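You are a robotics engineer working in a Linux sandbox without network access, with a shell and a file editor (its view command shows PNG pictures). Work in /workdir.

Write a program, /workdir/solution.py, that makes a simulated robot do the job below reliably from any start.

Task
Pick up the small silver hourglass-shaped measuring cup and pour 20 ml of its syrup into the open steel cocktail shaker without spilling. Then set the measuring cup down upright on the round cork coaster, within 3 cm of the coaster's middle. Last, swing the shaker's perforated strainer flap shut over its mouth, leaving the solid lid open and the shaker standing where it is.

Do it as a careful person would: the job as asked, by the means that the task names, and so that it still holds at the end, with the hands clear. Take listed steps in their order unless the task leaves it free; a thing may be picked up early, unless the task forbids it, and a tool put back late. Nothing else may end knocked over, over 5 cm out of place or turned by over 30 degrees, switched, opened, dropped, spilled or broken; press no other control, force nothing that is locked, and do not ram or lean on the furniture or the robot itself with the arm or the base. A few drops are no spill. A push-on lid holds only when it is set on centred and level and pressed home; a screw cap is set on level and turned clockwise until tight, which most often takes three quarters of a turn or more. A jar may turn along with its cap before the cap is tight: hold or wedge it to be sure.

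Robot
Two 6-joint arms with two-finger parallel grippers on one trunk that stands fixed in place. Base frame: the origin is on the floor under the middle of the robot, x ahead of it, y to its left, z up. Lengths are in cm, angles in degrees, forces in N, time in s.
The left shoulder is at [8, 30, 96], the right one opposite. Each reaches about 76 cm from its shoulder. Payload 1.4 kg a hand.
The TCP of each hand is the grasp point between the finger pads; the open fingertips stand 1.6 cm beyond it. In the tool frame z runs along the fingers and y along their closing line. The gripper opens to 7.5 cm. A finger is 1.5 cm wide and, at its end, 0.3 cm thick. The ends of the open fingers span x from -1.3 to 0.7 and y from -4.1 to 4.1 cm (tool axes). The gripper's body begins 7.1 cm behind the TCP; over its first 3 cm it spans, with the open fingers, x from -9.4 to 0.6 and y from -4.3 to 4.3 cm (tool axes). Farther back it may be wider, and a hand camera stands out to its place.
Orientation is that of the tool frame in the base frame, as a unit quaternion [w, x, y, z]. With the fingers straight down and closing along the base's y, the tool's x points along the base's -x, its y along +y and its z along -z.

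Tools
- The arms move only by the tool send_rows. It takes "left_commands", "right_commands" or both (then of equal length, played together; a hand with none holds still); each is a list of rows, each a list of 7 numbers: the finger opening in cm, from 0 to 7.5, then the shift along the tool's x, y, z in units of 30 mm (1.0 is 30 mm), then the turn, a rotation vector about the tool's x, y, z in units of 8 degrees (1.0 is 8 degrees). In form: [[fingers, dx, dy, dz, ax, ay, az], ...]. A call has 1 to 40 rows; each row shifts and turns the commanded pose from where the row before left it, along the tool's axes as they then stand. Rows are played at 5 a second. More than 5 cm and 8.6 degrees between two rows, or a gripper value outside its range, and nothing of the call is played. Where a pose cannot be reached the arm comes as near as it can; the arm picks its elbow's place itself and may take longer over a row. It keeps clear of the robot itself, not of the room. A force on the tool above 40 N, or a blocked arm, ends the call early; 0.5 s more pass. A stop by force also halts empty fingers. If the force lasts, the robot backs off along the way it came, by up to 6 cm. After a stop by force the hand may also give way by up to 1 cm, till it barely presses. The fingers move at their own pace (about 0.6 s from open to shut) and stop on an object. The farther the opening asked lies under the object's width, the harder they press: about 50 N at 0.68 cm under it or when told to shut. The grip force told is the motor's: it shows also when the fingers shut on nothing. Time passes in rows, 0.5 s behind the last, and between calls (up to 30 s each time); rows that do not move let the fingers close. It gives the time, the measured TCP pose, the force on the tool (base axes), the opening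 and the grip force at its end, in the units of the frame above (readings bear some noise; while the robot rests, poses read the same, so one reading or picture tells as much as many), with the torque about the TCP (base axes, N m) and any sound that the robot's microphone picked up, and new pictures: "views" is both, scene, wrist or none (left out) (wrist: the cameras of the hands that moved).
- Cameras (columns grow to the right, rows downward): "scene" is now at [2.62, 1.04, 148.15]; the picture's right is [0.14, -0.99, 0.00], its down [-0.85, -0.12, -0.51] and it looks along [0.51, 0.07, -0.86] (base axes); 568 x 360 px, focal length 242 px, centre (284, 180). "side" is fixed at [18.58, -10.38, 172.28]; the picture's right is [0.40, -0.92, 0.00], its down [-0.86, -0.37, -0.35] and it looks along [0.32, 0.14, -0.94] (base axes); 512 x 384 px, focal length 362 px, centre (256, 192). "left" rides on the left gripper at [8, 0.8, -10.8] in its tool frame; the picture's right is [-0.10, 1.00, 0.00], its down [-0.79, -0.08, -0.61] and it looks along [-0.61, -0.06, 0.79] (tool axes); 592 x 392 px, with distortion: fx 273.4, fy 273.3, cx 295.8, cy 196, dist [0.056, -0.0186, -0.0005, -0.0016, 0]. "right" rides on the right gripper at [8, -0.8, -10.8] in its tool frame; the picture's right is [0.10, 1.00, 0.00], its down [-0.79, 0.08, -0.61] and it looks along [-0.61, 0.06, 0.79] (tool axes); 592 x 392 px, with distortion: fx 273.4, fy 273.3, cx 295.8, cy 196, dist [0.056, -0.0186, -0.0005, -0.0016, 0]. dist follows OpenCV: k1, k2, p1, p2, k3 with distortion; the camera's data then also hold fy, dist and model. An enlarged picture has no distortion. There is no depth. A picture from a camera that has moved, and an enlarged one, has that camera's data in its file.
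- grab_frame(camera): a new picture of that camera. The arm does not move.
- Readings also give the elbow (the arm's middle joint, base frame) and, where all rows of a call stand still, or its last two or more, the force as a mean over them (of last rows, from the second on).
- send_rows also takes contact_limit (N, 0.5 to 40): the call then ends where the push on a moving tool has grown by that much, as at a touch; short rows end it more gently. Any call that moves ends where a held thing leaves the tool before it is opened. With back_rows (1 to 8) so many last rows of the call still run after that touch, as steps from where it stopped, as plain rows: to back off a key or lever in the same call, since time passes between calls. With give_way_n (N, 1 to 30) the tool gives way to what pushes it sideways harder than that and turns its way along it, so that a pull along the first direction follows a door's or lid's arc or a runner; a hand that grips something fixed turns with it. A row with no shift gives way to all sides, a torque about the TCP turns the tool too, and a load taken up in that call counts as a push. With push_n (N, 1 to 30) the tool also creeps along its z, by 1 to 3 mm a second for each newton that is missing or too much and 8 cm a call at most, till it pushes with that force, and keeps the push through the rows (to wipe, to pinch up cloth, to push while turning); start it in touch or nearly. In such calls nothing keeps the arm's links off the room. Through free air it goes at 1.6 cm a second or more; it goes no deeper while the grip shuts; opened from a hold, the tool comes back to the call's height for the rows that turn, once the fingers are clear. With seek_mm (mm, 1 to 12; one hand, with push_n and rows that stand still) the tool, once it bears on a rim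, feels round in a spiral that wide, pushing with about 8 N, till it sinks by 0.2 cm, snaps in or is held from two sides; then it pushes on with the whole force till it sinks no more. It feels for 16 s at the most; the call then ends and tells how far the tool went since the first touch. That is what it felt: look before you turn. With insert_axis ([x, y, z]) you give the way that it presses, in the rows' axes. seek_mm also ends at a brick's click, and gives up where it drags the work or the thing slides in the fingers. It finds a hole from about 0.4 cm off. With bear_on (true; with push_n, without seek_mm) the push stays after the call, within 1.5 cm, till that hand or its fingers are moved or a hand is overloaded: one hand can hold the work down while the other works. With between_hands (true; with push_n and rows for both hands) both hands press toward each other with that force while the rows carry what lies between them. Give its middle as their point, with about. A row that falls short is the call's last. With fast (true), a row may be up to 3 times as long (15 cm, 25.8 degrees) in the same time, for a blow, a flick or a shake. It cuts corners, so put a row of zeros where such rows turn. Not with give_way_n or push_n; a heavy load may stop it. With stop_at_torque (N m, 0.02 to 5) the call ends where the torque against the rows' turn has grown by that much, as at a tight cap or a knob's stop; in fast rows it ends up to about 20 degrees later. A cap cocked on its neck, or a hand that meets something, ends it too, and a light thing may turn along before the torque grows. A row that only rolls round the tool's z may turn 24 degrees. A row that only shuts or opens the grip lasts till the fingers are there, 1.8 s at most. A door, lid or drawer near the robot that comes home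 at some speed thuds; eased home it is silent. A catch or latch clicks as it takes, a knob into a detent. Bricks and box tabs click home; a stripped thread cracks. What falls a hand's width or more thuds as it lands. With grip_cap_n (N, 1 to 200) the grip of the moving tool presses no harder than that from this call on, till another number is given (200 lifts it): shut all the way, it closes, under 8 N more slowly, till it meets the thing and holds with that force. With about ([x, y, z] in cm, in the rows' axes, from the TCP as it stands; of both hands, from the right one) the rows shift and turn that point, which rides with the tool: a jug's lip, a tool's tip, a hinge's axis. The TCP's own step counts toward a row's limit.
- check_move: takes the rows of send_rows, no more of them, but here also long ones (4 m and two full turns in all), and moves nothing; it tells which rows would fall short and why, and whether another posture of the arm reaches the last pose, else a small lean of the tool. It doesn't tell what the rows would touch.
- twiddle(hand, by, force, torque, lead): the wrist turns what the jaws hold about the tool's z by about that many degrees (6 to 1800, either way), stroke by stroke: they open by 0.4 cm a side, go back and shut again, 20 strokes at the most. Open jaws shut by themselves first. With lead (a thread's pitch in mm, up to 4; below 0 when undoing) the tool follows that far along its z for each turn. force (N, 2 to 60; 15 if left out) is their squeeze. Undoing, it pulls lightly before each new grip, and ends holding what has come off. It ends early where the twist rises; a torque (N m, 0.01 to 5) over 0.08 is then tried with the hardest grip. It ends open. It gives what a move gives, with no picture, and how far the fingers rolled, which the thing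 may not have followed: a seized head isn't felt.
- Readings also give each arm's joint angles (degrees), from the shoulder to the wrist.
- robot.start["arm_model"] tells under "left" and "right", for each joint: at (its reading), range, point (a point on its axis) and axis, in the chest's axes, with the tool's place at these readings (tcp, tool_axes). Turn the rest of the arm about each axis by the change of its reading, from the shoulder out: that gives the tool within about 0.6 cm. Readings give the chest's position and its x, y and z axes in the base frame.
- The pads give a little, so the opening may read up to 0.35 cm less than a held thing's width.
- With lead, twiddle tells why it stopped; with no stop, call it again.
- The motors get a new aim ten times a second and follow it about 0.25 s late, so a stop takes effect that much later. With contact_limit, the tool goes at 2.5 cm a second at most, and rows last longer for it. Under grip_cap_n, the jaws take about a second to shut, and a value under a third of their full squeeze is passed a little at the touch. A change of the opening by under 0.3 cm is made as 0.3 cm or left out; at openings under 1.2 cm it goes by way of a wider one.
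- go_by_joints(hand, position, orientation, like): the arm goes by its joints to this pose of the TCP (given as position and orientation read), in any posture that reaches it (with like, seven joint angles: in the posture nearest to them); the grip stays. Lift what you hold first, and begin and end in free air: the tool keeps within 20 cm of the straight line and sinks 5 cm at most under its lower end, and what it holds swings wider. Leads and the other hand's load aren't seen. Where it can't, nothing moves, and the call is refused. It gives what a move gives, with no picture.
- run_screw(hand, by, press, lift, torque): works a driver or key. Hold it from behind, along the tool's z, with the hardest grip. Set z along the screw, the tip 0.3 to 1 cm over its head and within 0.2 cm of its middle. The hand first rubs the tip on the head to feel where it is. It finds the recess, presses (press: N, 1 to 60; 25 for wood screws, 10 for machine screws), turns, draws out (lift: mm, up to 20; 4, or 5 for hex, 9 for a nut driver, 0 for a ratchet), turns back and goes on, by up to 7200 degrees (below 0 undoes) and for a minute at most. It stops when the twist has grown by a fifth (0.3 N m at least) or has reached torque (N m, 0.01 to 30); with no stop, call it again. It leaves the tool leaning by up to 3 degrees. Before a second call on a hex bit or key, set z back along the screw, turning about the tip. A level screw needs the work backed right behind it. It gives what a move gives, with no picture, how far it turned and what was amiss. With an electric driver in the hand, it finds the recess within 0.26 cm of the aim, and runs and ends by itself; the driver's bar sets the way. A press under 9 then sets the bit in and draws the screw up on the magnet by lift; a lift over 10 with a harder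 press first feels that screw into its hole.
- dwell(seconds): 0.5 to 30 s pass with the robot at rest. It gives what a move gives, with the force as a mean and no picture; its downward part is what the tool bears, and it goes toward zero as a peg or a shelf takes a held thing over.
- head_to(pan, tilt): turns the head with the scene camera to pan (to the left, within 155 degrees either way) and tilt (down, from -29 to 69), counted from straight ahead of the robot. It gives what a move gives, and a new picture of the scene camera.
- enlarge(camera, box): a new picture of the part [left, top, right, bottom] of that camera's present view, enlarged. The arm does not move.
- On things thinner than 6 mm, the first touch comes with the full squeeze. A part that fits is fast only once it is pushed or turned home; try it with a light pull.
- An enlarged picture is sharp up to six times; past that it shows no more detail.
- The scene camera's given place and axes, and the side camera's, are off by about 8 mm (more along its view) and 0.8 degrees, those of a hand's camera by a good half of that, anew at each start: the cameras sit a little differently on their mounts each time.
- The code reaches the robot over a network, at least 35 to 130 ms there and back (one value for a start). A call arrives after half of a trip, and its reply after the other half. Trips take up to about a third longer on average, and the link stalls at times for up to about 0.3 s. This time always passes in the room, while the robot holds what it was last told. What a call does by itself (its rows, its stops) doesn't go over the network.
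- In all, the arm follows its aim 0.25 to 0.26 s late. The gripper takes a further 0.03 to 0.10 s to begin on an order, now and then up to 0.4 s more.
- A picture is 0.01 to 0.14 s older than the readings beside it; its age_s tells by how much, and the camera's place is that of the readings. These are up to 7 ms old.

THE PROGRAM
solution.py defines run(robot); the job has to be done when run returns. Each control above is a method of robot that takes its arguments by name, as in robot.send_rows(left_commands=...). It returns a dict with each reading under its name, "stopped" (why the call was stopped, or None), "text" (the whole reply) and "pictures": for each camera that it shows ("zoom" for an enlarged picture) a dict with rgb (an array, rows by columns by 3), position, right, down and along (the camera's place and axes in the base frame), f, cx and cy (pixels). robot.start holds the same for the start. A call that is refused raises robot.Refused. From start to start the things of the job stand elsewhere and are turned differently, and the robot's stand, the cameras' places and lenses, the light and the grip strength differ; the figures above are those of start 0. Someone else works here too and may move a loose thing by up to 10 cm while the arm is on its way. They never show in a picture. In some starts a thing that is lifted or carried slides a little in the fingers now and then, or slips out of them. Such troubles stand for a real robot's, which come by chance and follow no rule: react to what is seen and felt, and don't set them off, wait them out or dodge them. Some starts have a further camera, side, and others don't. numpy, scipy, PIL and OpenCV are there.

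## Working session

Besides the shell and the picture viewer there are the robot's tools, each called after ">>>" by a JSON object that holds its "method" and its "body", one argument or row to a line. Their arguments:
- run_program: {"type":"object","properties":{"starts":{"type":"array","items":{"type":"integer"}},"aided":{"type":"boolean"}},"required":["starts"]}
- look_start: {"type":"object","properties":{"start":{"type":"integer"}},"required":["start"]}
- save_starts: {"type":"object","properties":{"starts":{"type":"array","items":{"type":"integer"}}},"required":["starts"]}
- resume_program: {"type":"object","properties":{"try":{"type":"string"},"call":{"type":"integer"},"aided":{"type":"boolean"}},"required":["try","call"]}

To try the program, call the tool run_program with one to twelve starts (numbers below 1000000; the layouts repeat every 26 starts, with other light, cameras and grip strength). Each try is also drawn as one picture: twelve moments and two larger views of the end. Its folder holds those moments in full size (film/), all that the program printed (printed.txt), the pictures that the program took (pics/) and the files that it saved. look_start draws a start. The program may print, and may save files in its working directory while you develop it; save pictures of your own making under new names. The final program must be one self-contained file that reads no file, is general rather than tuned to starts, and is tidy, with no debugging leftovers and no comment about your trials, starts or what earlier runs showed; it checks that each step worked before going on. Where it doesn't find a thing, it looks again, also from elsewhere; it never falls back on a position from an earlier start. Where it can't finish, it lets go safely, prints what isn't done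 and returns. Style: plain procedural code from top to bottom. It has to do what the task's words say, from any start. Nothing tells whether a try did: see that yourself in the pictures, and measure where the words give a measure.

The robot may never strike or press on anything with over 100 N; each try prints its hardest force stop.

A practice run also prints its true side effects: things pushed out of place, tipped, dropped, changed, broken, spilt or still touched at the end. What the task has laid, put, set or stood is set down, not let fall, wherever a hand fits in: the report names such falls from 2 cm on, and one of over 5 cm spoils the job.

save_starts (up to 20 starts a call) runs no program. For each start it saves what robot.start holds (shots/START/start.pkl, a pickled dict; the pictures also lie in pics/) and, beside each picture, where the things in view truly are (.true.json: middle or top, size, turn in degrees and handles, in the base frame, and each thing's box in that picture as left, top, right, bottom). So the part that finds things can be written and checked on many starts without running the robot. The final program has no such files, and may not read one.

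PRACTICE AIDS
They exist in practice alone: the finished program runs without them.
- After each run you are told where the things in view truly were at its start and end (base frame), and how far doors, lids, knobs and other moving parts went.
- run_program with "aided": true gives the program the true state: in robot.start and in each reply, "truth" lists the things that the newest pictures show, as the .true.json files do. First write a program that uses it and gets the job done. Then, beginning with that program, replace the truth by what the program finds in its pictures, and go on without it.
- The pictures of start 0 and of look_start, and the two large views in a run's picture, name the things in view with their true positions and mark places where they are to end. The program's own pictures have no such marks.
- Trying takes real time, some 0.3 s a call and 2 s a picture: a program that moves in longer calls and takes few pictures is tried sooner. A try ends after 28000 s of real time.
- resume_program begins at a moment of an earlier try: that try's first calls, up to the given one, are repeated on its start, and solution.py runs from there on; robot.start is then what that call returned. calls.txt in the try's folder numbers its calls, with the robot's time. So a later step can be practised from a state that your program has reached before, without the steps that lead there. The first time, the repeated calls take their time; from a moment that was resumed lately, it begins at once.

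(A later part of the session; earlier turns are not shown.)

View /workdir/v/m0.png

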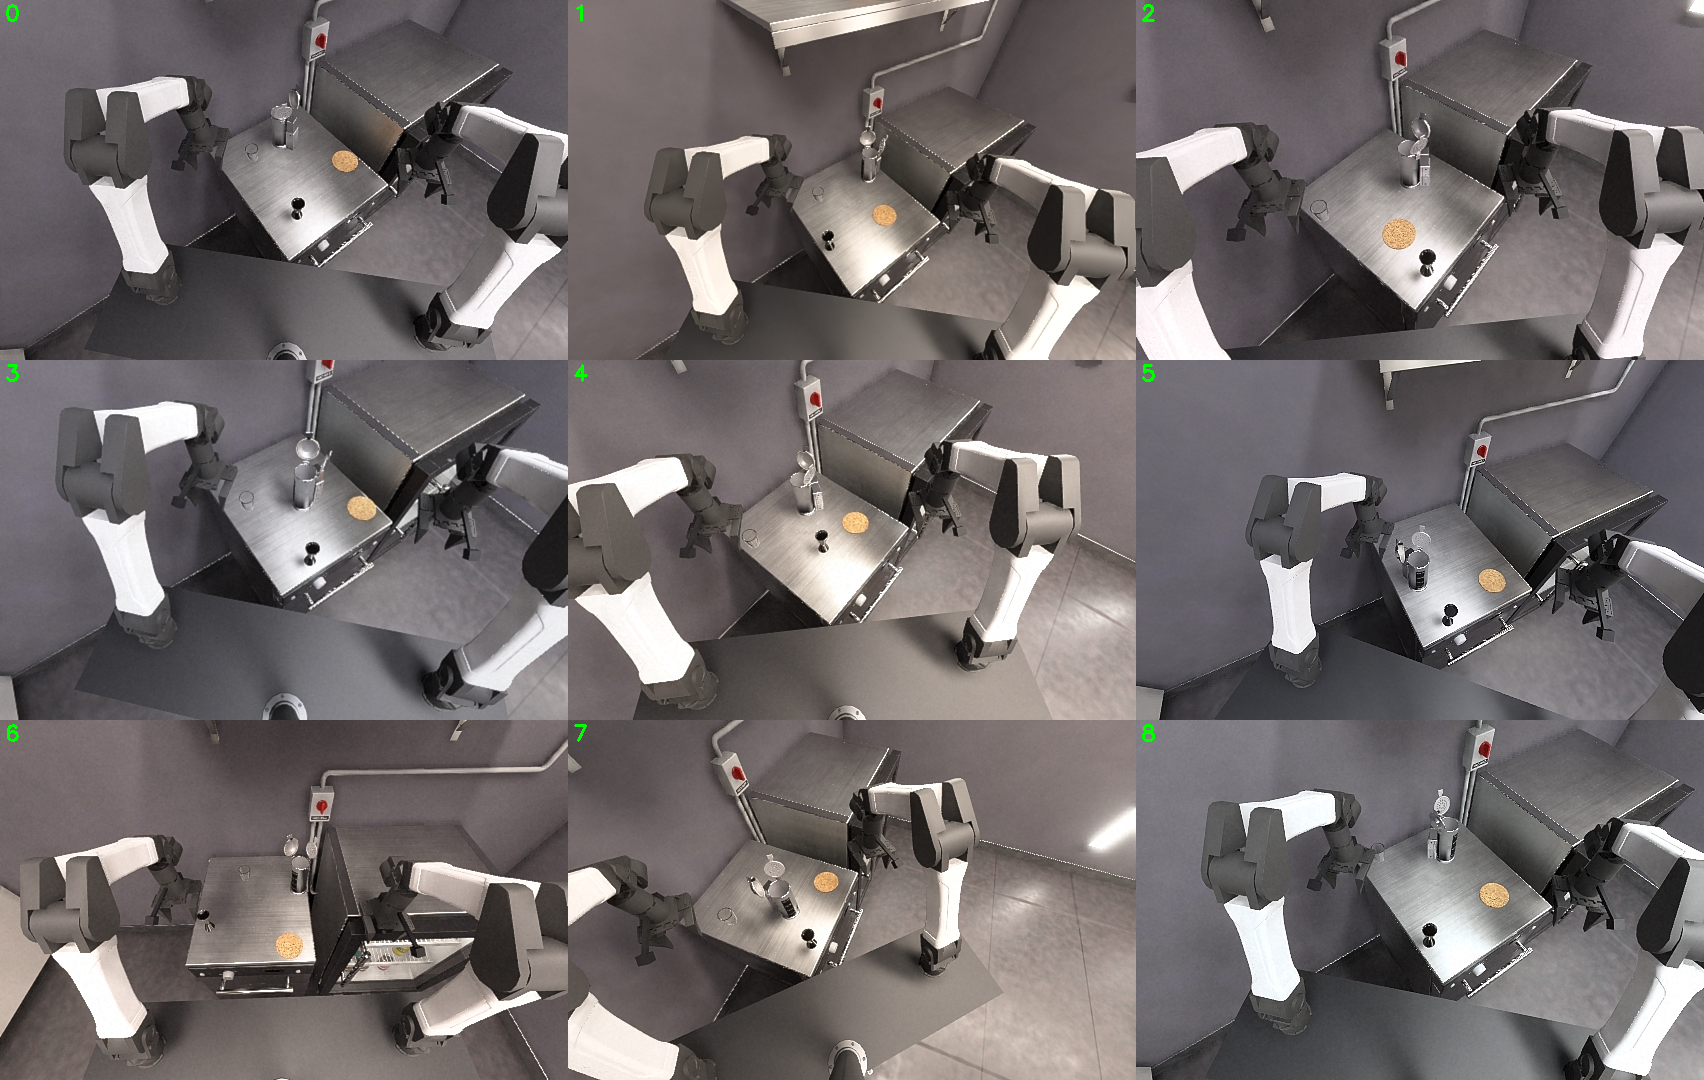

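View /workdir/v/m1.png

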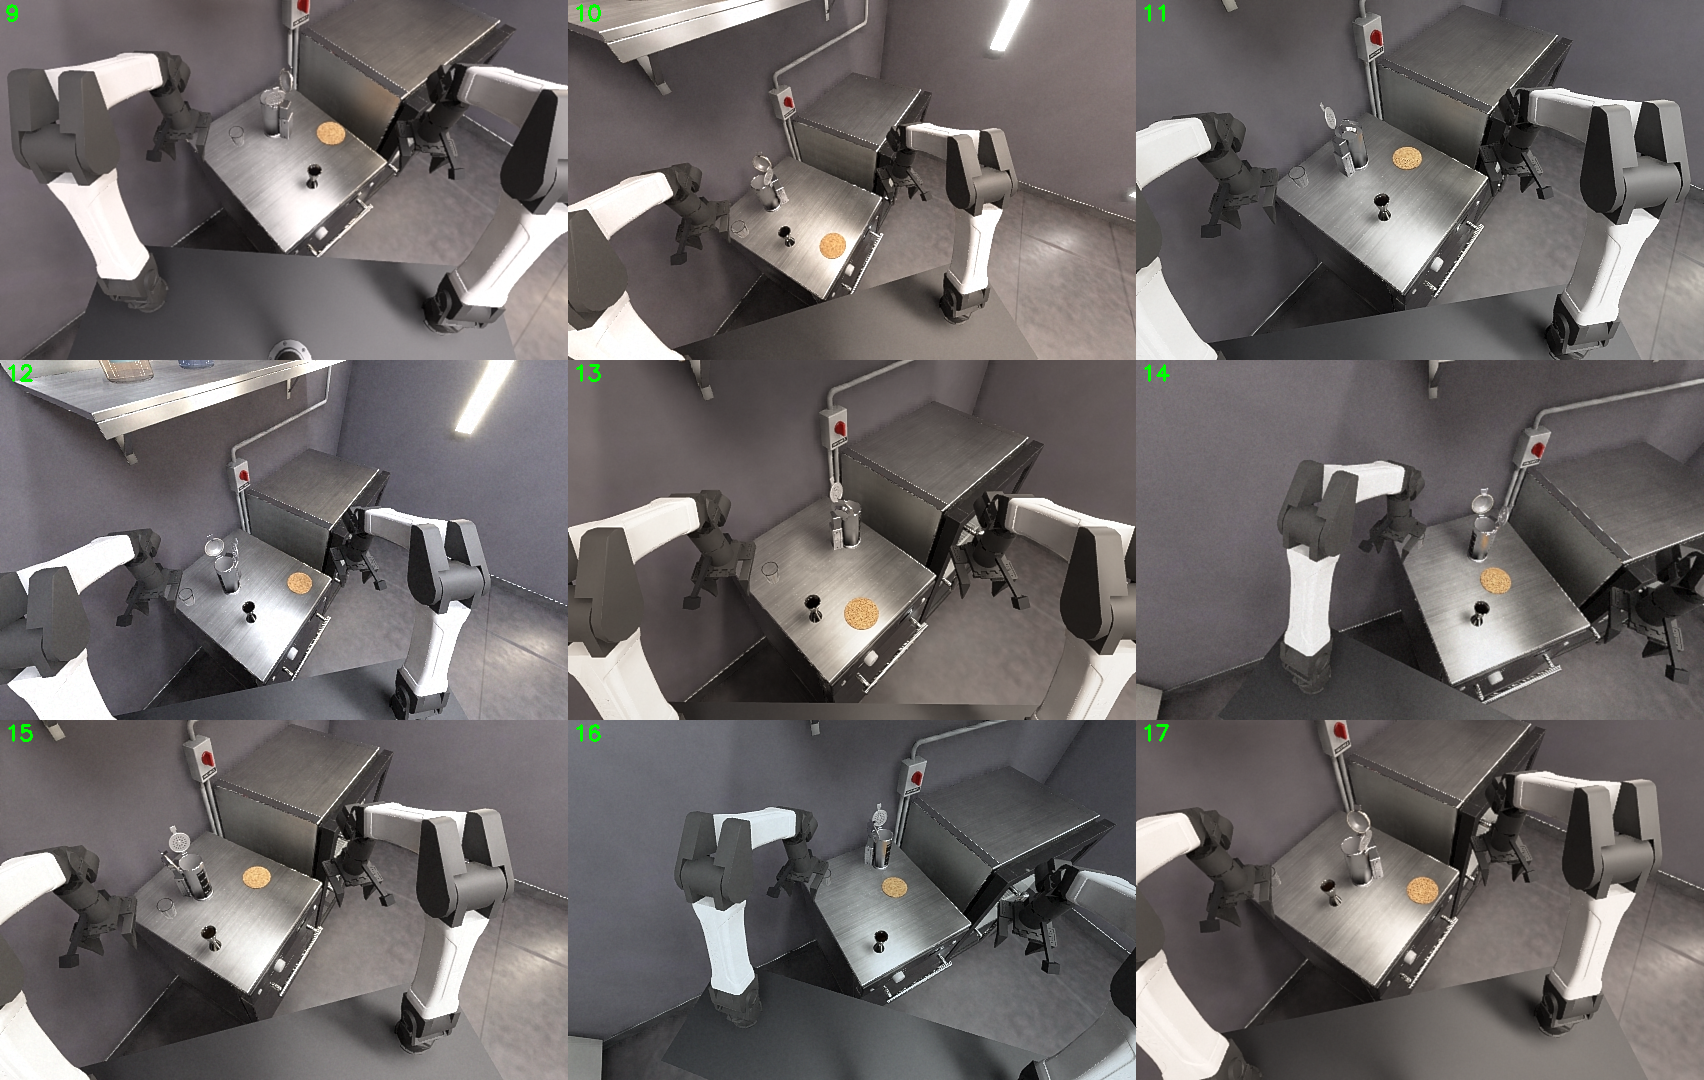

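View /workdir/v/m2.png

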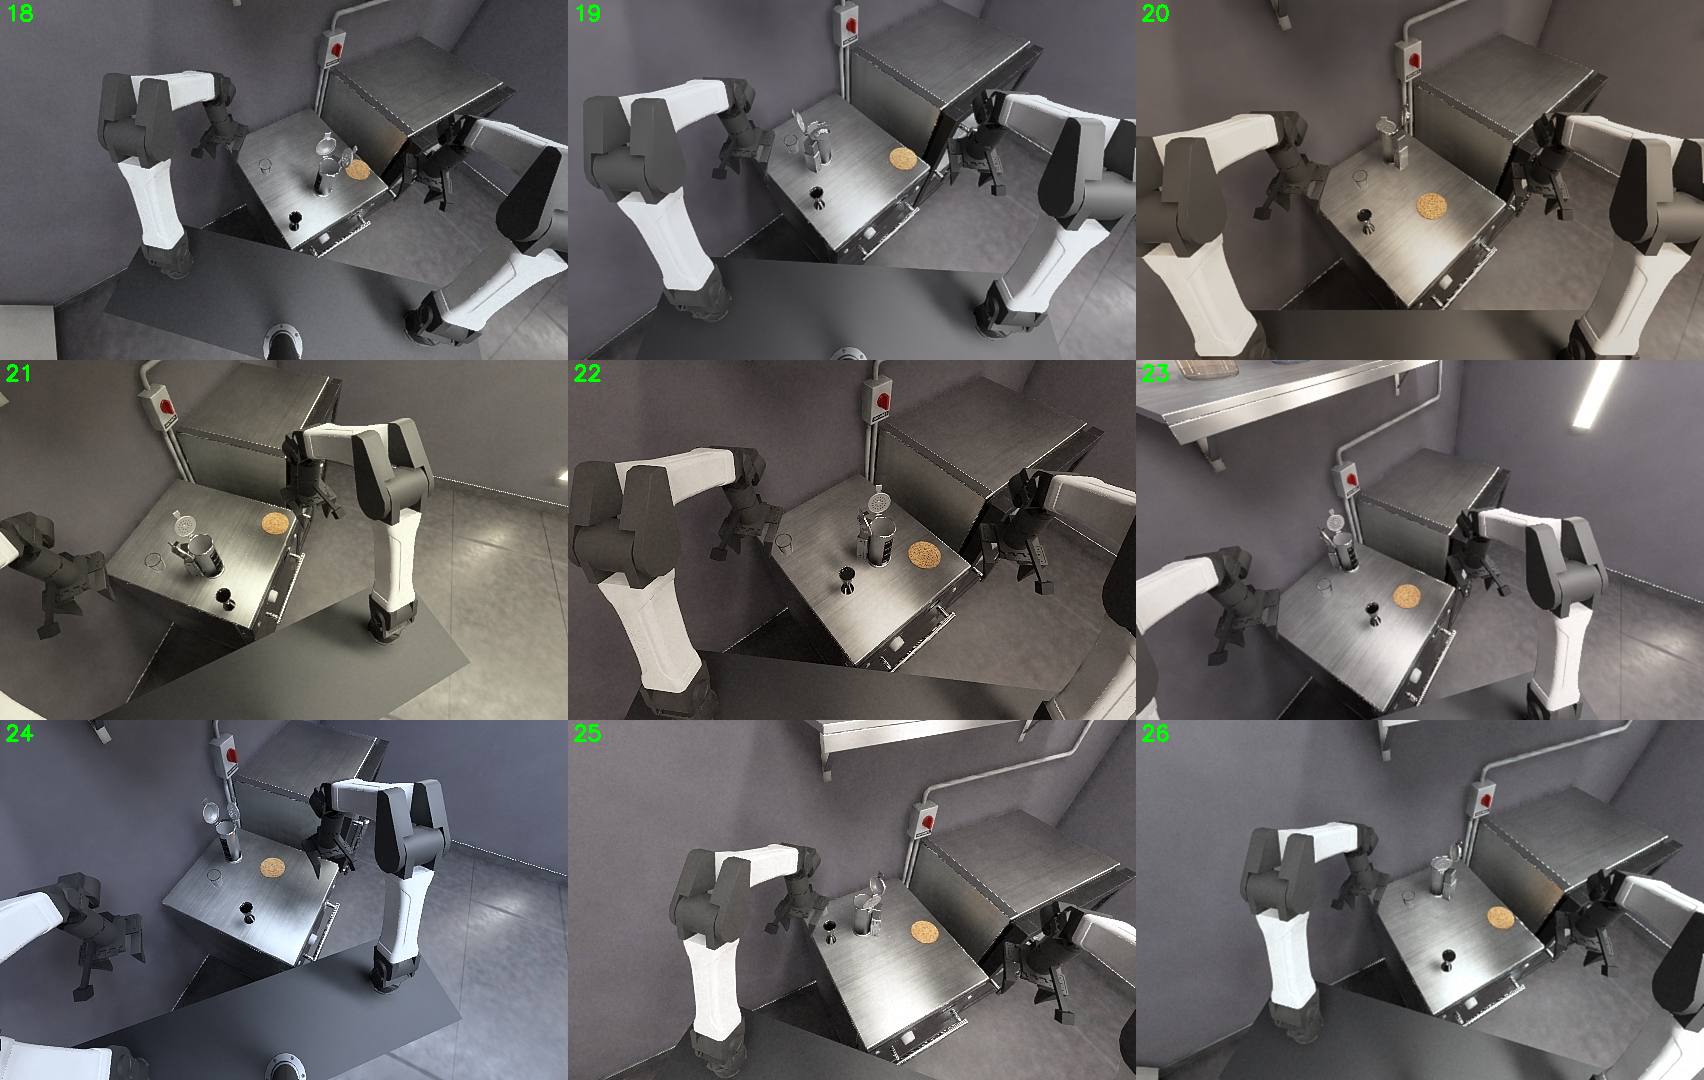

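```bash
cd /workdir; cat > solution.py <<'E'
import numpy as np, json
def proj(p,X):
    d=np.array(X)-p['position']
    return np.array([p['cx']+p['f']*d@p['right']/(d@p['along']),p['cy']+p['f']*d@p['down']/(d@p['along'])])
def run(robot):
    s=robot.start
    print(s.keys())
    print(s['truth'])
    T={t['name']:t for t in s['truth']} if isinstance(s['truth'],list) else s['truth']
    for cam in ('scene','side'):
        p=s['pictures'][cam]
        for n,h,dz in (('left cocktail shaker',48,4),('jigger',24,0)):
            c=proj(p,np.array(T[n]['centre'])+[0,0,dz])
            r=robot.enlarge(camera=cam,box=[int(c[0]-h),int(c[1]-h),int(c[0]+h),int(c[1]+h)])
            print(r['text'], {k:(v if k!='rgb' else v.shape) for k,v in r['pictures']['zoom'].items()})
E
```

```text
(no output)
```

>>> {"method": "run_program", "body": {
  "starts": [22,3],
  "aided": true
}}

```text
start 22: the program ran to its end; ended at 0 s after 4 calls; force stops 0; side effects: none; picture: runs/003_start22/film.png
truly, at the start (base frame, cm): jigger middle [40.2, 6.9, 76.4], turned 119.0 degrees; left cocktail shaker middle [52.0, 0.0, 79.9], turned -20.0 degrees; coaster middle [54.1, -15.5, 72.3], turned -34.0 degrees; left cocktail shaker strainer middle [56.0, 0.1, 92.5], turned to 102.0 degrees (shut 0.0, open 104.0); shot glass middle [51.0, 27.2, 75.0], turned 45.0 degrees; glasswasher start button middle [47.4, -26.2, 64.1], slid to -0.0 (shut 0.0, open 0.2); left cocktail shaker lid middle [48.5, 3.6, 91.9], turned to 102.1 degrees (shut 0.0, open 104.0); glasswasher program dial middle [28.3, -8.4, 64.7], turned to 0.0 degrees (shut 0.0, open 240.0)
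truly, at the end (base frame, cm): jigger middle [40.2, 6.9, 76.4], turned 119.0 degrees; left cocktail shaker middle [52.0, 0.0, 79.9], turned -20.0 degrees; coaster middle [54.1, -15.5, 72.3], turned -34.0 degrees; left cocktail shaker strainer middle [56.0, 0.1, 92.5], turned to 102.0 degrees (shut 0.0, open 104.0); shot glass middle [51.0, 27.2, 75.0], turned 45.0 degrees; glasswasher start button middle [47.4, -26.2, 64.1], slid to -0.0 (shut 0.0, open 0.2); left cocktail shaker lid middle [48.5, 3.6, 91.9], turned to 102.1 degrees (shut 0.0, open 104.0); glasswasher program dial middle [28.3, -8.4, 64.7], turned to 0.0 degrees (shut 0.0, open 240.0)
truly, parts that move: left cocktail shaker strainer turns from 0 (shut) to 104 (open) degrees: 102 at the start, 102 to 102 on the way, 102 at the end; glasswasher start button slides from 0 (shut) to 2 (open) mm: -0 at the start, -0 to -0 on the way, -0 at the end; left cocktail shaker lid turns from 0 (shut) to 104 (open) degrees: 102.1 at the start, 102.1 to 102.1 on the way, 102.1 at the end; glasswasher program dial turns from 0 (shut) to 240 (open) degrees: 0 at the start, 0 to 0 on the way, 0 at the end
.0, 'tilt': 0, 'foot_top_z': [72.0, 80.8]}, {'name': 'left cocktail shaker', 'centre': [52.0, 0.0, 79.9], 'size': [6.8, 10.0, 15.8], 'yaw': -20.0, 'tilt': 0, 'foot_top_z': [72.0, 87.8]}, {'name': 'coaster', 'centre': [54.1, -15.5, 72.3], 'size': [10.0, 10.0, 0.6], 'yaw': -34.0, 'tilt': 0, 'foot_top_z': [72.0, 72.6]}, {'name': 'left cocktail shaker strainer', 'centre': [56.0, 0.1, 92.5], 'handles': [[57.2, 0.6, 96.3]], 'moves': 'turns', 'axis': [-0.34, 0.94, 0.0], 'pivot': [55.4, -0.1, 87.8], 'now': 102.0, 'shut_open': [0.0, 104.0]}, {'name': 'shot glass', 'centre': [51.0, 27.2, 75.0], 'size': [5.0, 4.9, 6.0], 'yaw':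 45.0, 'tilt': 0, 'foot_top_z': [72.0, 78.0]}, {'name': 'glasswasher start button', 'centre': [47.4, -26.2, 64.1], 'handles': [[47.2, -26.3, 64.1]], 'moves': 'slides', 'axis': [0.71, 0.71, 0.0], 'now': -0.0, 'shut_open': [0.0, 0.2]}, {'name': 'left cocktail shaker lid', 'centre': [48.5, 3.6, 91.9], 'handles': [[48.4, 3.8, 96.3]], 'moves': 'turns', 'axis': [-0.87, -0.49, 0.0], 'pivot': [49.3, 2.2, 87.8], 'now': 102.1, 'shut_open': [0.0, 104.0]}, {'name': 'glasswasher program dial', 'centre': [28.3, -8.4, 64.7], 'handles': [[28.2, -8.6, 64.7]], 'moves': 'turns', 'axis': [0.71, 0.71, 0.0], 'pivot': [29.1, -7.6, 64.7], 'now': 0.0, 'shut_open': [0.0, 240.0]}]
3.75 times; it has an f, cx and cy of its own {'position': array([  3.23,   0.89, 148.78]), 'right': array([ 0.1128, -0.9936,  0.    ]), 'down': array([-0.8082, -0.0918, -0.5817]), 'along': array([ 0.578 ,  0.0656, -0.8134]), 'f': 1084.5, 'cx': 201.5, 'cy': 202.5, 'age_s': 0.023, 'rgb': (360, 568, 3)}
7.50 times; it has an f, cx and cy of its own {'position': array([  3.23,   0.89, 148.78]), 'right': array([ 0.1128, -0.9936,  0.    ]), 'down': array([-0.8082, -0.0918, -0.5817]), 'along': array([ 0.578 ,  0.0656, -0.8134]), 'f': 2169.0, 'cx': 336.5, 'cy': -127.5, 'age_s': 0.046, 'rgb': (360, 568, 3)}
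4.00 times; it has an f, cx and cy of its own {'position': array([ 24.  ,  26.11, 170.64]), 'right': array([-0.8513, -0.5246,  0.    ]), 'down': array([-0.4811,  0.7808, -0.3986]), 'along': array([ 0.2091, -0.3393, -0.9171]), 'f': 2110.1, 'cx': 484.0, 'cy': 176.0, 'age_s': 0.082, 'rgb': (384, 512, 3)}
8.00 times; it has an f, cx and cy of its own {'position': array([ 24.  ,  26.11, 170.64]), 'right': array([-0.8513, -0.5246,  0.    ]), 'down': array([-0.4811,  0.7808, -0.3986]), 'along': array([ 0.2091, -0.3393, -0.9171]), 'f': 4220.1, 'cx': 424.0, 'cy': -448.0, 'age_s': 0.048, 'rgb': (384, 512, 3)}

start 3: the program ran to its end; ended at 0 s after 4 calls; force stops 0; side effects: none; picture: runs/003_start3/film.png
truly, at the start (base frame, cm): jigger middle [36.1, -0.4, 76.4], turned -168.0 degrees; left cocktail shaker middle [58.5, 4.3, 79.9], turned -135.0 degrees; coaster middle [59.1, -15.3, 72.3], turned 88.0 degrees; left cocktail shaker strainer middle [56.9, 0.6, 92.5], turned to 102.0 degrees (shut 0.0, open 104.0); shot glass middle [51.9, 23.6, 75.0], turned 45.0 degrees; glasswasher start button middle [50.9, -22.6, 64.1], slid to -0.0 (shut 0.0, open 0.2); left cocktail shaker lid middle [63.1, 6.0, 91.9], turned to 102.1 degrees (shut 0.0, open 104.0); glasswasher program dial middle [31.9, -4.9, 64.7], turned to 0.0 degrees (shut 0.0, open 240.0)
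truly, at the end (base frame, cm): jigger middle [36.1, -0.4, 76.4], turned -168.0 degrees; left cocktail shaker middle [58.5, 4.3, 79.9], turned -135.0 degrees; coaster middle [59.1, -15.3, 72.3], turned 88.0 degrees; left cocktail shaker strainer middle [56.9, 0.6, 92.5], turned to 102.0 degrees (shut 0.0, open 104.0); shot glass middle [51.9, 23.6, 75.0], turned 45.0 degrees; glasswasher start button middle [50.9, -22.6, 64.1], slid to -0.0 (shut 0.0, open 0.2); left cocktail shaker lid middle [63.1, 6.0, 91.9], turned to 102.1 degrees (shut 0.0, open 104.0); glasswasher program dial middle [31.9, -4.9, 64.7], turned to 0.0 degrees (shut 0.0, open 240.0); glasswasher power button middle [25.4, 2.8, 64.1], slid to -0.0 (shut 0.0, open 0.2)
truly, parts that move: left cocktail shaker strainer turns from 0 (shut) to 104 (open) degrees: 102 at the start, 102 to 102 on the way, 102 at the end; glasswasher start button slides from 0 (shut) to 2 (open) mm: -0 at the start, -0 to -0 on the way, -0 at the end; left cocktail shaker lid turns from 0 (shut) to 104 (open) degrees: 102.1 at the start, 102.1 to 102.1 on the way, 102.1 at the end; glasswasher program dial turns from 0 (shut) to 240 (open) degrees: 0 at the start, 0 to 0 on the way, 0 at the end; glasswasher power button slides from 0 (shut) to 2 (open) mm: -0 at the start, -0 to -0 on the way, -0 at the end
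.8], 'yaw': -168.0, 'tilt': 0, 'foot_top_z': [72.0, 80.8]}, {'name': 'left cocktail shaker', 'centre': [58.5, 4.3, 79.9], 'size': [6.8, 10.0, 15.8], 'yaw': -135.0, 'tilt': 0, 'foot_top_z': [72.0, 87.8]}, {'name': 'coaster', 'centre': [59.1, -15.3, 72.3], 'size': [10.0, 10.0, 0.6], 'yaw': 88.0, 'tilt': 0, 'foot_top_z': [72.0, 72.6]}, {'name': 'left cocktail shaker strainer', 'centre': [56.9, 0.6, 92.5], 'handles': [[56.8, -0.6, 96.3]], 'moves': 'turns', 'axis': [1.0, -0.08, 0.0], 'pivot': [57.0, 1.3, 87.8], 'now': 102.0, 'shut_open': [0.0, 104.0]}, {'name': 'shot glass', 'centre': [51.9, 23.6, 75.0], 'size': [5.0, 4.9, 6.0], 'yaw': 45.0, 'tilt': 0, 'foot_top_z': [72.0, 78.0]}, {'name': 'glasswasher start button', 'centre': [50.9, -22.6, 64.1], 'handles': [[50.8, -22.8, 64.1]], 'moves': 'slides', 'axis': [0.71, 0.71, 0.0], 'now': -0.0, 'shut_open': [0.0, 0.2]}, {'name': 'left cocktail shaker lid', 'centre': [63.1, 6.0, 91.9], 'handles': [[63.4, 6.0, 96.3]], 'moves': 'turns', 'axis': [-0.09, 1.0, 0.0], 'pivot': [61.5, 5.8, 87.8], 'now': 102.1, 'shut_open': [0.0, 104.0]}, {'name': 'glasswasher program dial', 'centre': [31.9, -4.9, 64.7], 'handles': [[31.7, -5.1, 64.7]], 'moves': 'turns', 'axis': [0.71, 0.71, 0.0], 'pivot': [32.7, -4.1, 64.7], 'now': 0.0, 'shut_open': [0.0, 240.0]}]
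3.75 times; it has an f, cx and cy of its own {'position': array([  2.1 ,   1.36, 147.72]), 'right': array([ 0.1987, -0.9801,  0.    ]), 'down': array([-0.8709, -0.1765, -0.4587]), 'along': array([ 0.4496,  0.0911, -0.8886]), 'f': 980.0, 'cx': 186.5, 'cy': 423.8, 'age_s': 0.04, 'rgb': (360, 568, 3)}
7.50 times; it has an f, cx and cy of its own {'position': array([  2.1 ,   1.36, 147.72]), 'right': array([ 0.1987, -0.9801,  0.    ]), 'down': array([-0.8709, -0.1765, -0.4587]), 'along': array([ 0.4496,  0.0911, -0.8886]), 'f': 1960.0, 'cx': 74.0, 'cy': 97.5, 'age_s': 0.024, 'rgb': (360, 568, 3)}
4.00 times; it has an f, cx and cy of its own {'position': array([ 53.44, -12.29, 177.04]), 'right': array([0.8123, 0.5832, 0.    ]), 'down': array([ 0.5732, -0.7985, -0.1839]), 'along': array([-0.1073,  0.1494, -0.9829]), 'f': 1893.5, 'cx': -20.0, 'cy': 56.0, 'age_s': 0.034, 'rgb': (384, 512, 3)}
8.00 times; it has an f, cx and cy of its own {'position': array([ 53.44, -12.29, 177.04]), 'right': array([0.8123, 0.5832, 0.    ]), 'down': array([ 0.5732, -0.7985, -0.1839]), 'along': array([-0.1073,  0.1494, -0.9829]), 'f': 3786.9, 'cx': 528.0, 'cy': 232.0, 'age_s': 0.027, 'rgb': (384, 512, 3)}
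```

```bash
cd /workdir; ls -R runs/003_start22; cat runs/003_start22/calls.txt; cat > mont.py <<'E'
import sys,cv2,numpy as np
def mont(files,out,cols=2,scale=1.0):
    ims=[cv2.imread(f) if isinstance(f,str) else f for f in files]
    h=max(i.shape[0] for i in ims); w=max(i.shape[1] for i in ims)
    rows=(len(ims)+cols-1)//cols
    M=np.zeros((rows*h,cols*w,3),np.uint8)
    for k,i in enumerate(ims):
        M[k//cols*h:k//cols*h+i.shape[0],k%cols*w:k%cols*w+i.shape[1]]=i
    if scale!=1: M=cv2.resize(M,None,fx=scale,fy=scale,interpolation=cv2.INTER_AREA if scale<1 else cv2.INTER_CUBIC)
    cv2.imwrite(out,M)
if __name__=='__main__':
    mont(sys.argv[4:],sys.argv[1],int(sys.argv[2]),float(sys.argv[3]))
E
python3 mont.py v/a.png 4 0.85 runs/003_start22/pics/*zoom*.png runs/003_start3/pics/*zoom*.png
```

```text
runs/003_start22:
calls.txt
film
film.png
pics
printed.txt
solution.py

runs/003_start22/film:
00_0s.png
01_0s.png
02_0s.png
03_0s.png
04_0s.png
05_0s.png
06_0s.png
07_0s.png
08_0s.png
09_0s.png
10_0s.png
11_0s.png

runs/003_start22/pics:
000_left.json
000_left.png
000_right.json
000_right.png
000_scene.json
000_scene.png
000_side.json
000_side.png
001_zoom.json
001_zoom.png
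002_zoom.json
002_zoom.png
003_zoom.json
003_zoom.png
004_zoom.json
004_zoom.png
1 0.1 s enlarge
2 0.2 s enlarge
3 0.3 s enlarge
4 0.4 s enlarge
```

View /workdir/v/a.png

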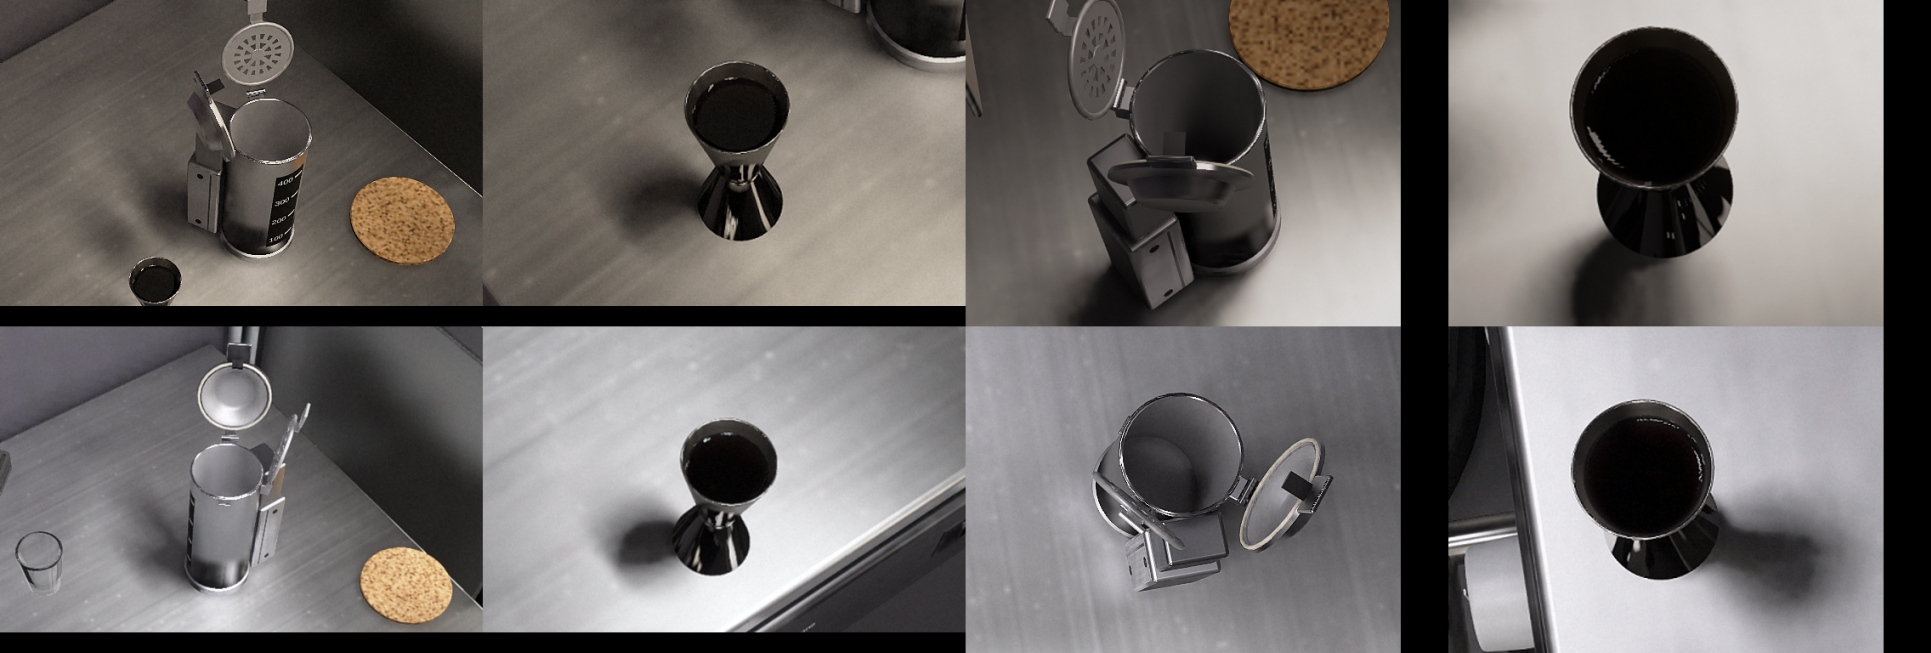

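```bash
cd /workdir; cat > solution.py <<'E'
import numpy as np, json, pickle
def proj(p,X):
    d=np.array(X)-p['position']
    return np.array([p['cx']+p['f']*d@p['right']/(d@p['along']),p['cy']+p['f']*d@p['down']/(d@p['along'])])
def run(robot):
    s=robot.start
    T={t['name']:t for t in s['truth']}
    out={'truth':s['truth']}
    r=robot.head_to(pan=5,tilt=52)
    p=r['pictures']['scene']
    out['scene']=p
    for n,h,dz in (('left cocktail shaker',40,4.5),('jigger',30,0),('coaster',30,0)):
        c=proj(p,np.array(T[n]['centre'])+[0,0,dz])
        r=robot.enlarge(camera='scene',box=[int(c[0]-h),int(c[1]-h),int(c[0]+h),int(c[1]+h)])
        out[n]=r['pictures']['zoom']
    pickle.dump(out,open('data.pkl','wb'))
E
```

```text
(no output)
```

>>> {"method": "run_program", "body": {
  "starts": [0,1,5,7,8,11],
  "aided": true
}}

```text
start 0: the program ran to its end; ended at 1 s after 4 calls; force stops 0; side effects: none; picture: runs/004_start0/film.png
truly, at the start (base frame, cm): jigger middle [35.4, 2.0, 76.4], turned 130.0 degrees; left cocktail shaker middle [65.8, 10.9, 79.9], turned 162.0 degrees; coaster middle [60.0, -13.6, 72.3], turned -119.0 degrees; left cocktail shaker strainer middle [61.8, 10.6, 92.5], turned to 102.0 degrees (shut 0.0, open 104.0); shot glass middle [56.5, 21.7, 75.0], turned 45.0 degrees; glasswasher start button middle [47.4, -26.2, 64.1], slid to -0.0 (shut 0.0, open 0.2); glasswasher program dial middle [28.3, -8.4, 64.7], turned to 0.0 degrees (shut 0.0, open 240.0); left cocktail shaker lid middle [69.3, 7.5, 91.9], turned to 102.1 degrees (shut 0.0, open 104.0)
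truly, at the end (base frame, cm): jigger middle [35.4, 2.0, 76.4], turned 130.0 degrees; left cocktail shaker middle [65.8, 10.9, 79.9], turned 162.0 degrees; coaster middle [60.0, -13.6, 72.3], turned -119.0 degrees; left cocktail shaker strainer middle [61.8, 10.6, 92.5], turned to 102.0 degrees (shut 0.0, open 104.0); shot glass middle [56.5, 21.7, 75.0], turned 45.0 degrees; glasswasher start button middle [47.4, -26.2, 64.1], slid to -0.0 (shut 0.0, open 0.2); glasswasher program dial middle [28.3, -8.4, 64.7], turned to 0.0 degrees (shut 0.0, open 240.0); left cocktail shaker lid middle [69.3, 7.5, 91.9], turned to 102.1 degrees (shut 0.0, open 104.0)
truly, parts that move: left cocktail shaker strainer turns from 0 (shut) to 104 (open) degrees: 102 at the start, 102 to 102 on the way, 102 at the end; glasswasher start button slides from 0 (shut) to 2 (open) mm: -0 at the start, -0 to -0 on the way, -0 at the end; glasswasher program dial turns from 0 (shut) to 240 (open) degrees: 0 at the start, 0 to 0 on the way, 0 at the end; left cocktail shaker lid turns from 0 (shut) to 104 (open) degrees: 102.1 at the start, 102.1 to 102.1 on the way, 102.1 at the end

start 1: the program ran to its end; ended at 1 s after 4 calls; force stops 0; side effects: none; picture: runs/004_start1/film.png
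truly, at the start (base frame, cm): jigger middle [35.4, 13.3, 76.4], turned 33.0 degrees; left cocktail shaker middle [73.3, 1.4, 79.9], turned -121.0 degrees; coaster middle [51.7, -6.6, 72.3], turned 110.0 degrees; left cocktail shaker strainer middle [72.7, -2.6, 92.5], turned to 102.0 degrees (shut 0.0, open 104.0); shot glass middle [55.9, 22.3, 75.0], turned 45.0 degrees; glasswasher start button middle [47.4, -26.2, 64.1], slid to -0.0 (shut 0.0, open 0.2); glasswasher program dial middle [28.3, -8.4, 64.7], turned to 0.0 degrees (shut 0.0, open 240.0)
truly, at the end (base frame, cm): jigger middle [35.4, 13.3, 76.4], turned 33.0 degrees; left cocktail shaker middle [73.3, 1.4, 79.9], turned -121.0 degrees; coaster middle [51.7, -6.6, 72.3], turned 110.0 degrees; left cocktail shaker strainer middle [72.7, -2.6, 92.5], turned to 102.0 degrees (shut 0.0, open 104.0); shot glass middle [55.9, 22.3, 75.0], turned 45.0 degrees; glasswasher start button middle [47.4, -26.2, 64.1], slid to -0.0 (shut 0.0, open 0.2); glasswasher program dial middle [28.3, -8.4, 64.7], turned to 0.0 degrees (shut 0.0, open 240.0)
truly, parts that move: left cocktail shaker strainer turns from 0 (shut) to 104 (open) degrees: 102 at the start, 102 to 102 on the way, 102 at the end; glasswasher start button slides from 0 (shut) to 2 (open) mm: -0 at the start, -0 to -0 on the way, -0 at the end; glasswasher program dial turns from 0 (shut) to 240 (open) degrees: 0 at the start, 0 to 0 on the way, 0 at the end

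start 5: the program ran to its end; ended at 1 s after 4 calls; force stops 0; side effects: none; picture: runs/004_start5/film.png
truly, at the start (base frame, cm): jigger middle [34.0, 0.9, 76.4], turned 172.0 degrees; left cocktail shaker middle [44.9, 16.2, 79.9], turned -31.0 degrees; coaster middle [54.2, -11.2, 72.3], turned -50.0 degrees; left cocktail shaker strainer middle [48.9, 15.6, 92.5], turned to 102.0 degrees (shut 0.0, open 104.0); left cocktail shaker lid middle [42.2, 20.3, 91.9], turned to 102.1 degrees (shut 0.0, open 104.0); shot glass middle [51.8, 23.5, 75.0], turned 45.0 degrees; glasswasher start button middle [50.9, -22.6, 64.1], slid to -0.0 (shut 0.0, open 0.2); glasswasher program dial middle [31.9, -4.9, 64.7], turned to 0.0 degrees (shut 0.0, open 240.0)
truly, at the end (base frame, cm): jigger middle [34.0, 0.9, 76.4], turned 172.0 degrees; left cocktail shaker middle [44.9, 16.2, 79.9], turned -31.0 degrees; coaster middle [54.2, -11.2, 72.3], turned -50.0 degrees; left cocktail shaker strainer middle [48.9, 15.6, 92.5], turned to 102.0 degrees (shut 0.0, open 104.0); left cocktail shaker lid middle [42.2, 20.3, 91.9], turned to 102.1 degrees (shut 0.0, open 104.0); shot glass middle [51.8, 23.5, 75.0], turned 45.0 degrees; glasswasher start button middle [50.9, -22.6, 64.1], slid to -0.0 (shut 0.0, open 0.2); glasswasher program dial middle [31.9, -4.9, 64.7], turned to 0.0 degrees (shut 0.0, open 240.0)
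truly, parts that move: left cocktail shaker strainer turns from 0 (shut) to 104 (open) degrees: 102 at the start, 102 to 102 on the way, 102 at the end; left cocktail shaker lid turns from 0 (shut) to 104 (open) degrees: 102.1 at the start, 102.1 to 102.1 on the way, 102.1 at the end; glasswasher start button slides from 0 (shut) to 2 (open) mm: -0 at the start, -0 to -0 on the way, -0 at the end; glasswasher program dial turns from 0 (shut) to 240 (open) degrees: 0 at the start, 0 to 0 on the way, 0 at the end

start 7: the program ran to its end; ended at 2 s after 4 calls; force stops 0; side effects: none; picture: runs/004_start7/film.png
truly, at the start (base frame, cm): jigger middle [30.4, -1.6, 76.4], turned 173.0 degrees; left cocktail shaker middle [47.1, 2.6, 79.9], turned -51.0 degrees; coaster middle [52.8, -15.6, 72.3], turned 24.0 degrees; left cocktail shaker strainer middle [50.6, 0.7, 92.5], turned to 102.0 degrees (shut 0.0, open 104.0); shot glass middle [50.6, 22.3, 75.0], turned 45.0 degrees; left cocktail shaker lid middle [46.0, 7.4, 91.9], turned to 102.1 degrees (shut 0.0, open 104.0); glasswasher start button middle [47.4, -26.2, 64.1], slid to -0.0 (shut 0.0, open 0.2); glasswasher program dial middle [28.3, -8.4, 64.7], turned to 0.0 degrees (shut 0.0, open 240.0)
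truly, at the end (base frame, cm): jigger middle [30.4, -1.6, 76.4], turned 173.0 degrees; left cocktail shaker middle [47.1, 2.6, 79.9], turned -51.0 degrees; coaster middle [52.8, -15.6, 72.3], turned 24.0 degrees; left cocktail shaker strainer middle [50.6, 0.7, 92.5], turned to 102.0 degrees (shut 0.0, open 104.0); shot glass middle [50.6, 22.3, 75.0], turned 45.0 degrees; left cocktail shaker lid middle [46.0, 7.4, 91.9], turned to 102.1 degrees (shut 0.0, open 104.0); glasswasher start button middle [47.4, -26.2, 64.1], slid to -0.0 (shut 0.0, open 0.2); glasswasher program dial middle [28.3, -8.4, 64.7], turned to 0.0 degrees (shut 0.0, open 240.0)
truly, parts that move: left cocktail shaker strainer turns from 0 (shut) to 104 (open) degrees: 102 at the start, 102 to 102 on the way, 102 at the end; left cocktail shaker lid turns from 0 (shut) to 104 (open) degrees: 102.1 at the start, 102.1 to 102.1 on the way, 102.1 at the end; glasswasher start button slides from 0 (shut) to 2 (open) mm: -0 at the start, -0 to -0 on the way, -0 at the end; glasswasher program dial turns from 0 (shut) to 240 (open) degrees: 0 at the start, 0 to 0 on the way, 0 at the end

start 8: the program ran to its end; ended at 1 s after 4 calls; force stops 0; side effects: none; picture: runs/004_start8/film.png
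truly, at the start (base frame, cm): jigger middle [35.1, 5.2, 76.4], turned -62.0 degrees; left cocktail shaker middle [70.6, 6.9, 79.9], turned 1.0 degrees; coaster middle [56.3, -13.7, 72.3], turned 112.0 degrees; left cocktail shaker strainer middle [74.3, 8.5, 92.5], turned to 102.0 degrees (shut 0.0, open 104.0); glasswasher start button middle [50.9, -29.7, 64.1], slid to -0.0 (shut 0.0, open 0.2); shot glass middle [64.6, 29.3, 75.0], turned 45.0 degrees; glasswasher program dial middle [31.9, -12.0, 64.7], turned to 0.0 degrees (shut 0.0, open 240.0); left cocktail shaker lid middle [66.1, 8.9, 91.9], turned to 102.1 degrees (shut 0.0, open 104.0)
truly, at the end (base frame, cm): jigger middle [35.1, 5.2, 76.4], turned -62.0 degrees; left cocktail shaker middle [70.6, 6.9, 79.9], turned 1.0 degrees; coaster middle [56.3, -13.7, 72.3], turned 112.0 degrees; left cocktail shaker strainer middle [74.3, 8.5, 92.5], turned to 102.0 degrees (shut 0.0, open 104.0); glasswasher start button middle [50.9, -29.7, 64.1], slid to -0.0 (shut 0.0, open 0.2); shot glass middle [64.6, 29.3, 75.0], turned 45.0 degrees; glasswasher program dial middle [31.9, -12.0, 64.7], turned to 0.0 degrees (shut 0.0, open 240.0); left cocktail shaker lid middle [66.1, 8.9, 91.9], turned to 102.1 degrees (shut 0.0, open 104.0)
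truly, parts that move: left cocktail shaker strainer turns from 0 (shut) to 104 (open) degrees: 102 at the start, 102 to 102 on the way, 102 at the end; glasswasher start button slides from 0 (shut) to 2 (open) mm: -0 at the start, -0 to -0 on the way, -0 at the end; glasswasher program dial turns from 0 (shut) to 240 (open) degrees: 0 at the start, 0 to 0 on the way, 0 at the end; left cocktail shaker lid turns from 0 (shut) to 104 (open) degrees: 102.1 at the start, 102.1 to 102.1 on the way, 102.1 at the end

start 11: the program ran to its end; ended at 2 s after 4 calls; force stops 0; side effects: none; picture: runs/004_start11/film.png
truly, at the start (base frame, cm): jigger middle [46.3, 1.6, 76.4], turned -121.0 degrees; left cocktail shaker middle [66.8, 9.8, 79.9], turned 42.0 degrees; coaster middle [67.3, -7.9, 72.3], turned -127.0 degrees; left cocktail shaker strainer middle [68.5, 13.4, 92.5], turned to 102.0 degrees (shut 0.0, open 104.0); shot glass middle [61.8, 26.4, 75.0], turned 45.0 degrees; glasswasher start button middle [50.9, -29.7, 64.1], slid to -0.0 (shut 0.0, open 0.2); glasswasher program dial middle [31.9, -12.0, 64.7], turned to 0.0 degrees (shut 0.0, open 240.0); left cocktail shaker lid middle [62.1, 8.4, 91.9], turned to 102.1 degrees (shut 0.0, open 104.0)
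truly, at the end (base frame, cm): jigger middle [46.3, 1.6, 76.4], turned -121.0 degrees; left cocktail shaker middle [66.8, 9.8, 79.9], turned 42.0 degrees; coaster middle [67.3, -7.9, 72.3], turned -127.0 degrees; left cocktail shaker strainer middle [68.5, 13.4, 92.5], turned to 102.0 degrees (shut 0.0, open 104.0); shot glass middle [61.8, 26.4, 75.0], turned 45.0 degrees; glasswasher start button middle [50.9, -29.7, 64.1], slid to -0.0 (shut 0.0, open 0.2); glasswasher program dial middle [31.9, -12.0, 64.7], turned to 0.0 degrees (shut 0.0, open 240.0); left cocktail shaker lid middle [62.1, 8.4, 91.9], turned to 102.1 degrees (shut 0.0, open 104.0)
truly, parts that move: left cocktail shaker strainer turns from 0 (shut) to 104 (open) degrees: 102 at the start, 102 to 102 on the way, 102 at the end; glasswasher start button slides from 0 (shut) to 2 (open) mm: -0 at the start, -0 to -0 on the way, -0 at the end; glasswasher program dial turns from 0 (shut) to 240 (open) degrees: 0 at the start, 0 to 0 on the way, 0 at the end; left cocktail shaker lid turns from 0 (shut) to 104 (open) degrees: 102.1 at the start, 102.1 to 102.1 on the way, 102.1 at the end
```

```bash
cd /workdir; ls runs/004_start0 runs/004_start0/pics; python3 - <<'E'
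import cv2,numpy as np
from mont import mont
S=[0,1,5,7,8,11]
def g(i): return (255*(i/255.)**0.7).astype(np.uint8)
mont([g(cv2.imread(f'runs/004_start{s}/pics/002_zoom.png')[:,130:440]) for s in S],'v/a.png',3,1.7)
mont([g(cv2.imread(f'runs/004_start{s}/pics/003_zoom.png')[90:270,194:374]) for s in S],'v/b.png',3,2.6)
E
```

```text
runs/004_start0:
calls.txt
data.pkl
film
film.png
pics
printed.txt
solution.py

runs/004_start0/pics:
000_left.json
000_left.png
000_right.json
000_right.png
000_scene.json
000_scene.png
000_side.json
000_side.png
001_scene.json
001_scene.png
002_zoom.json
002_zoom.png
003_zoom.json
003_zoom.png
004_zoom.json
004_zoom.png
```

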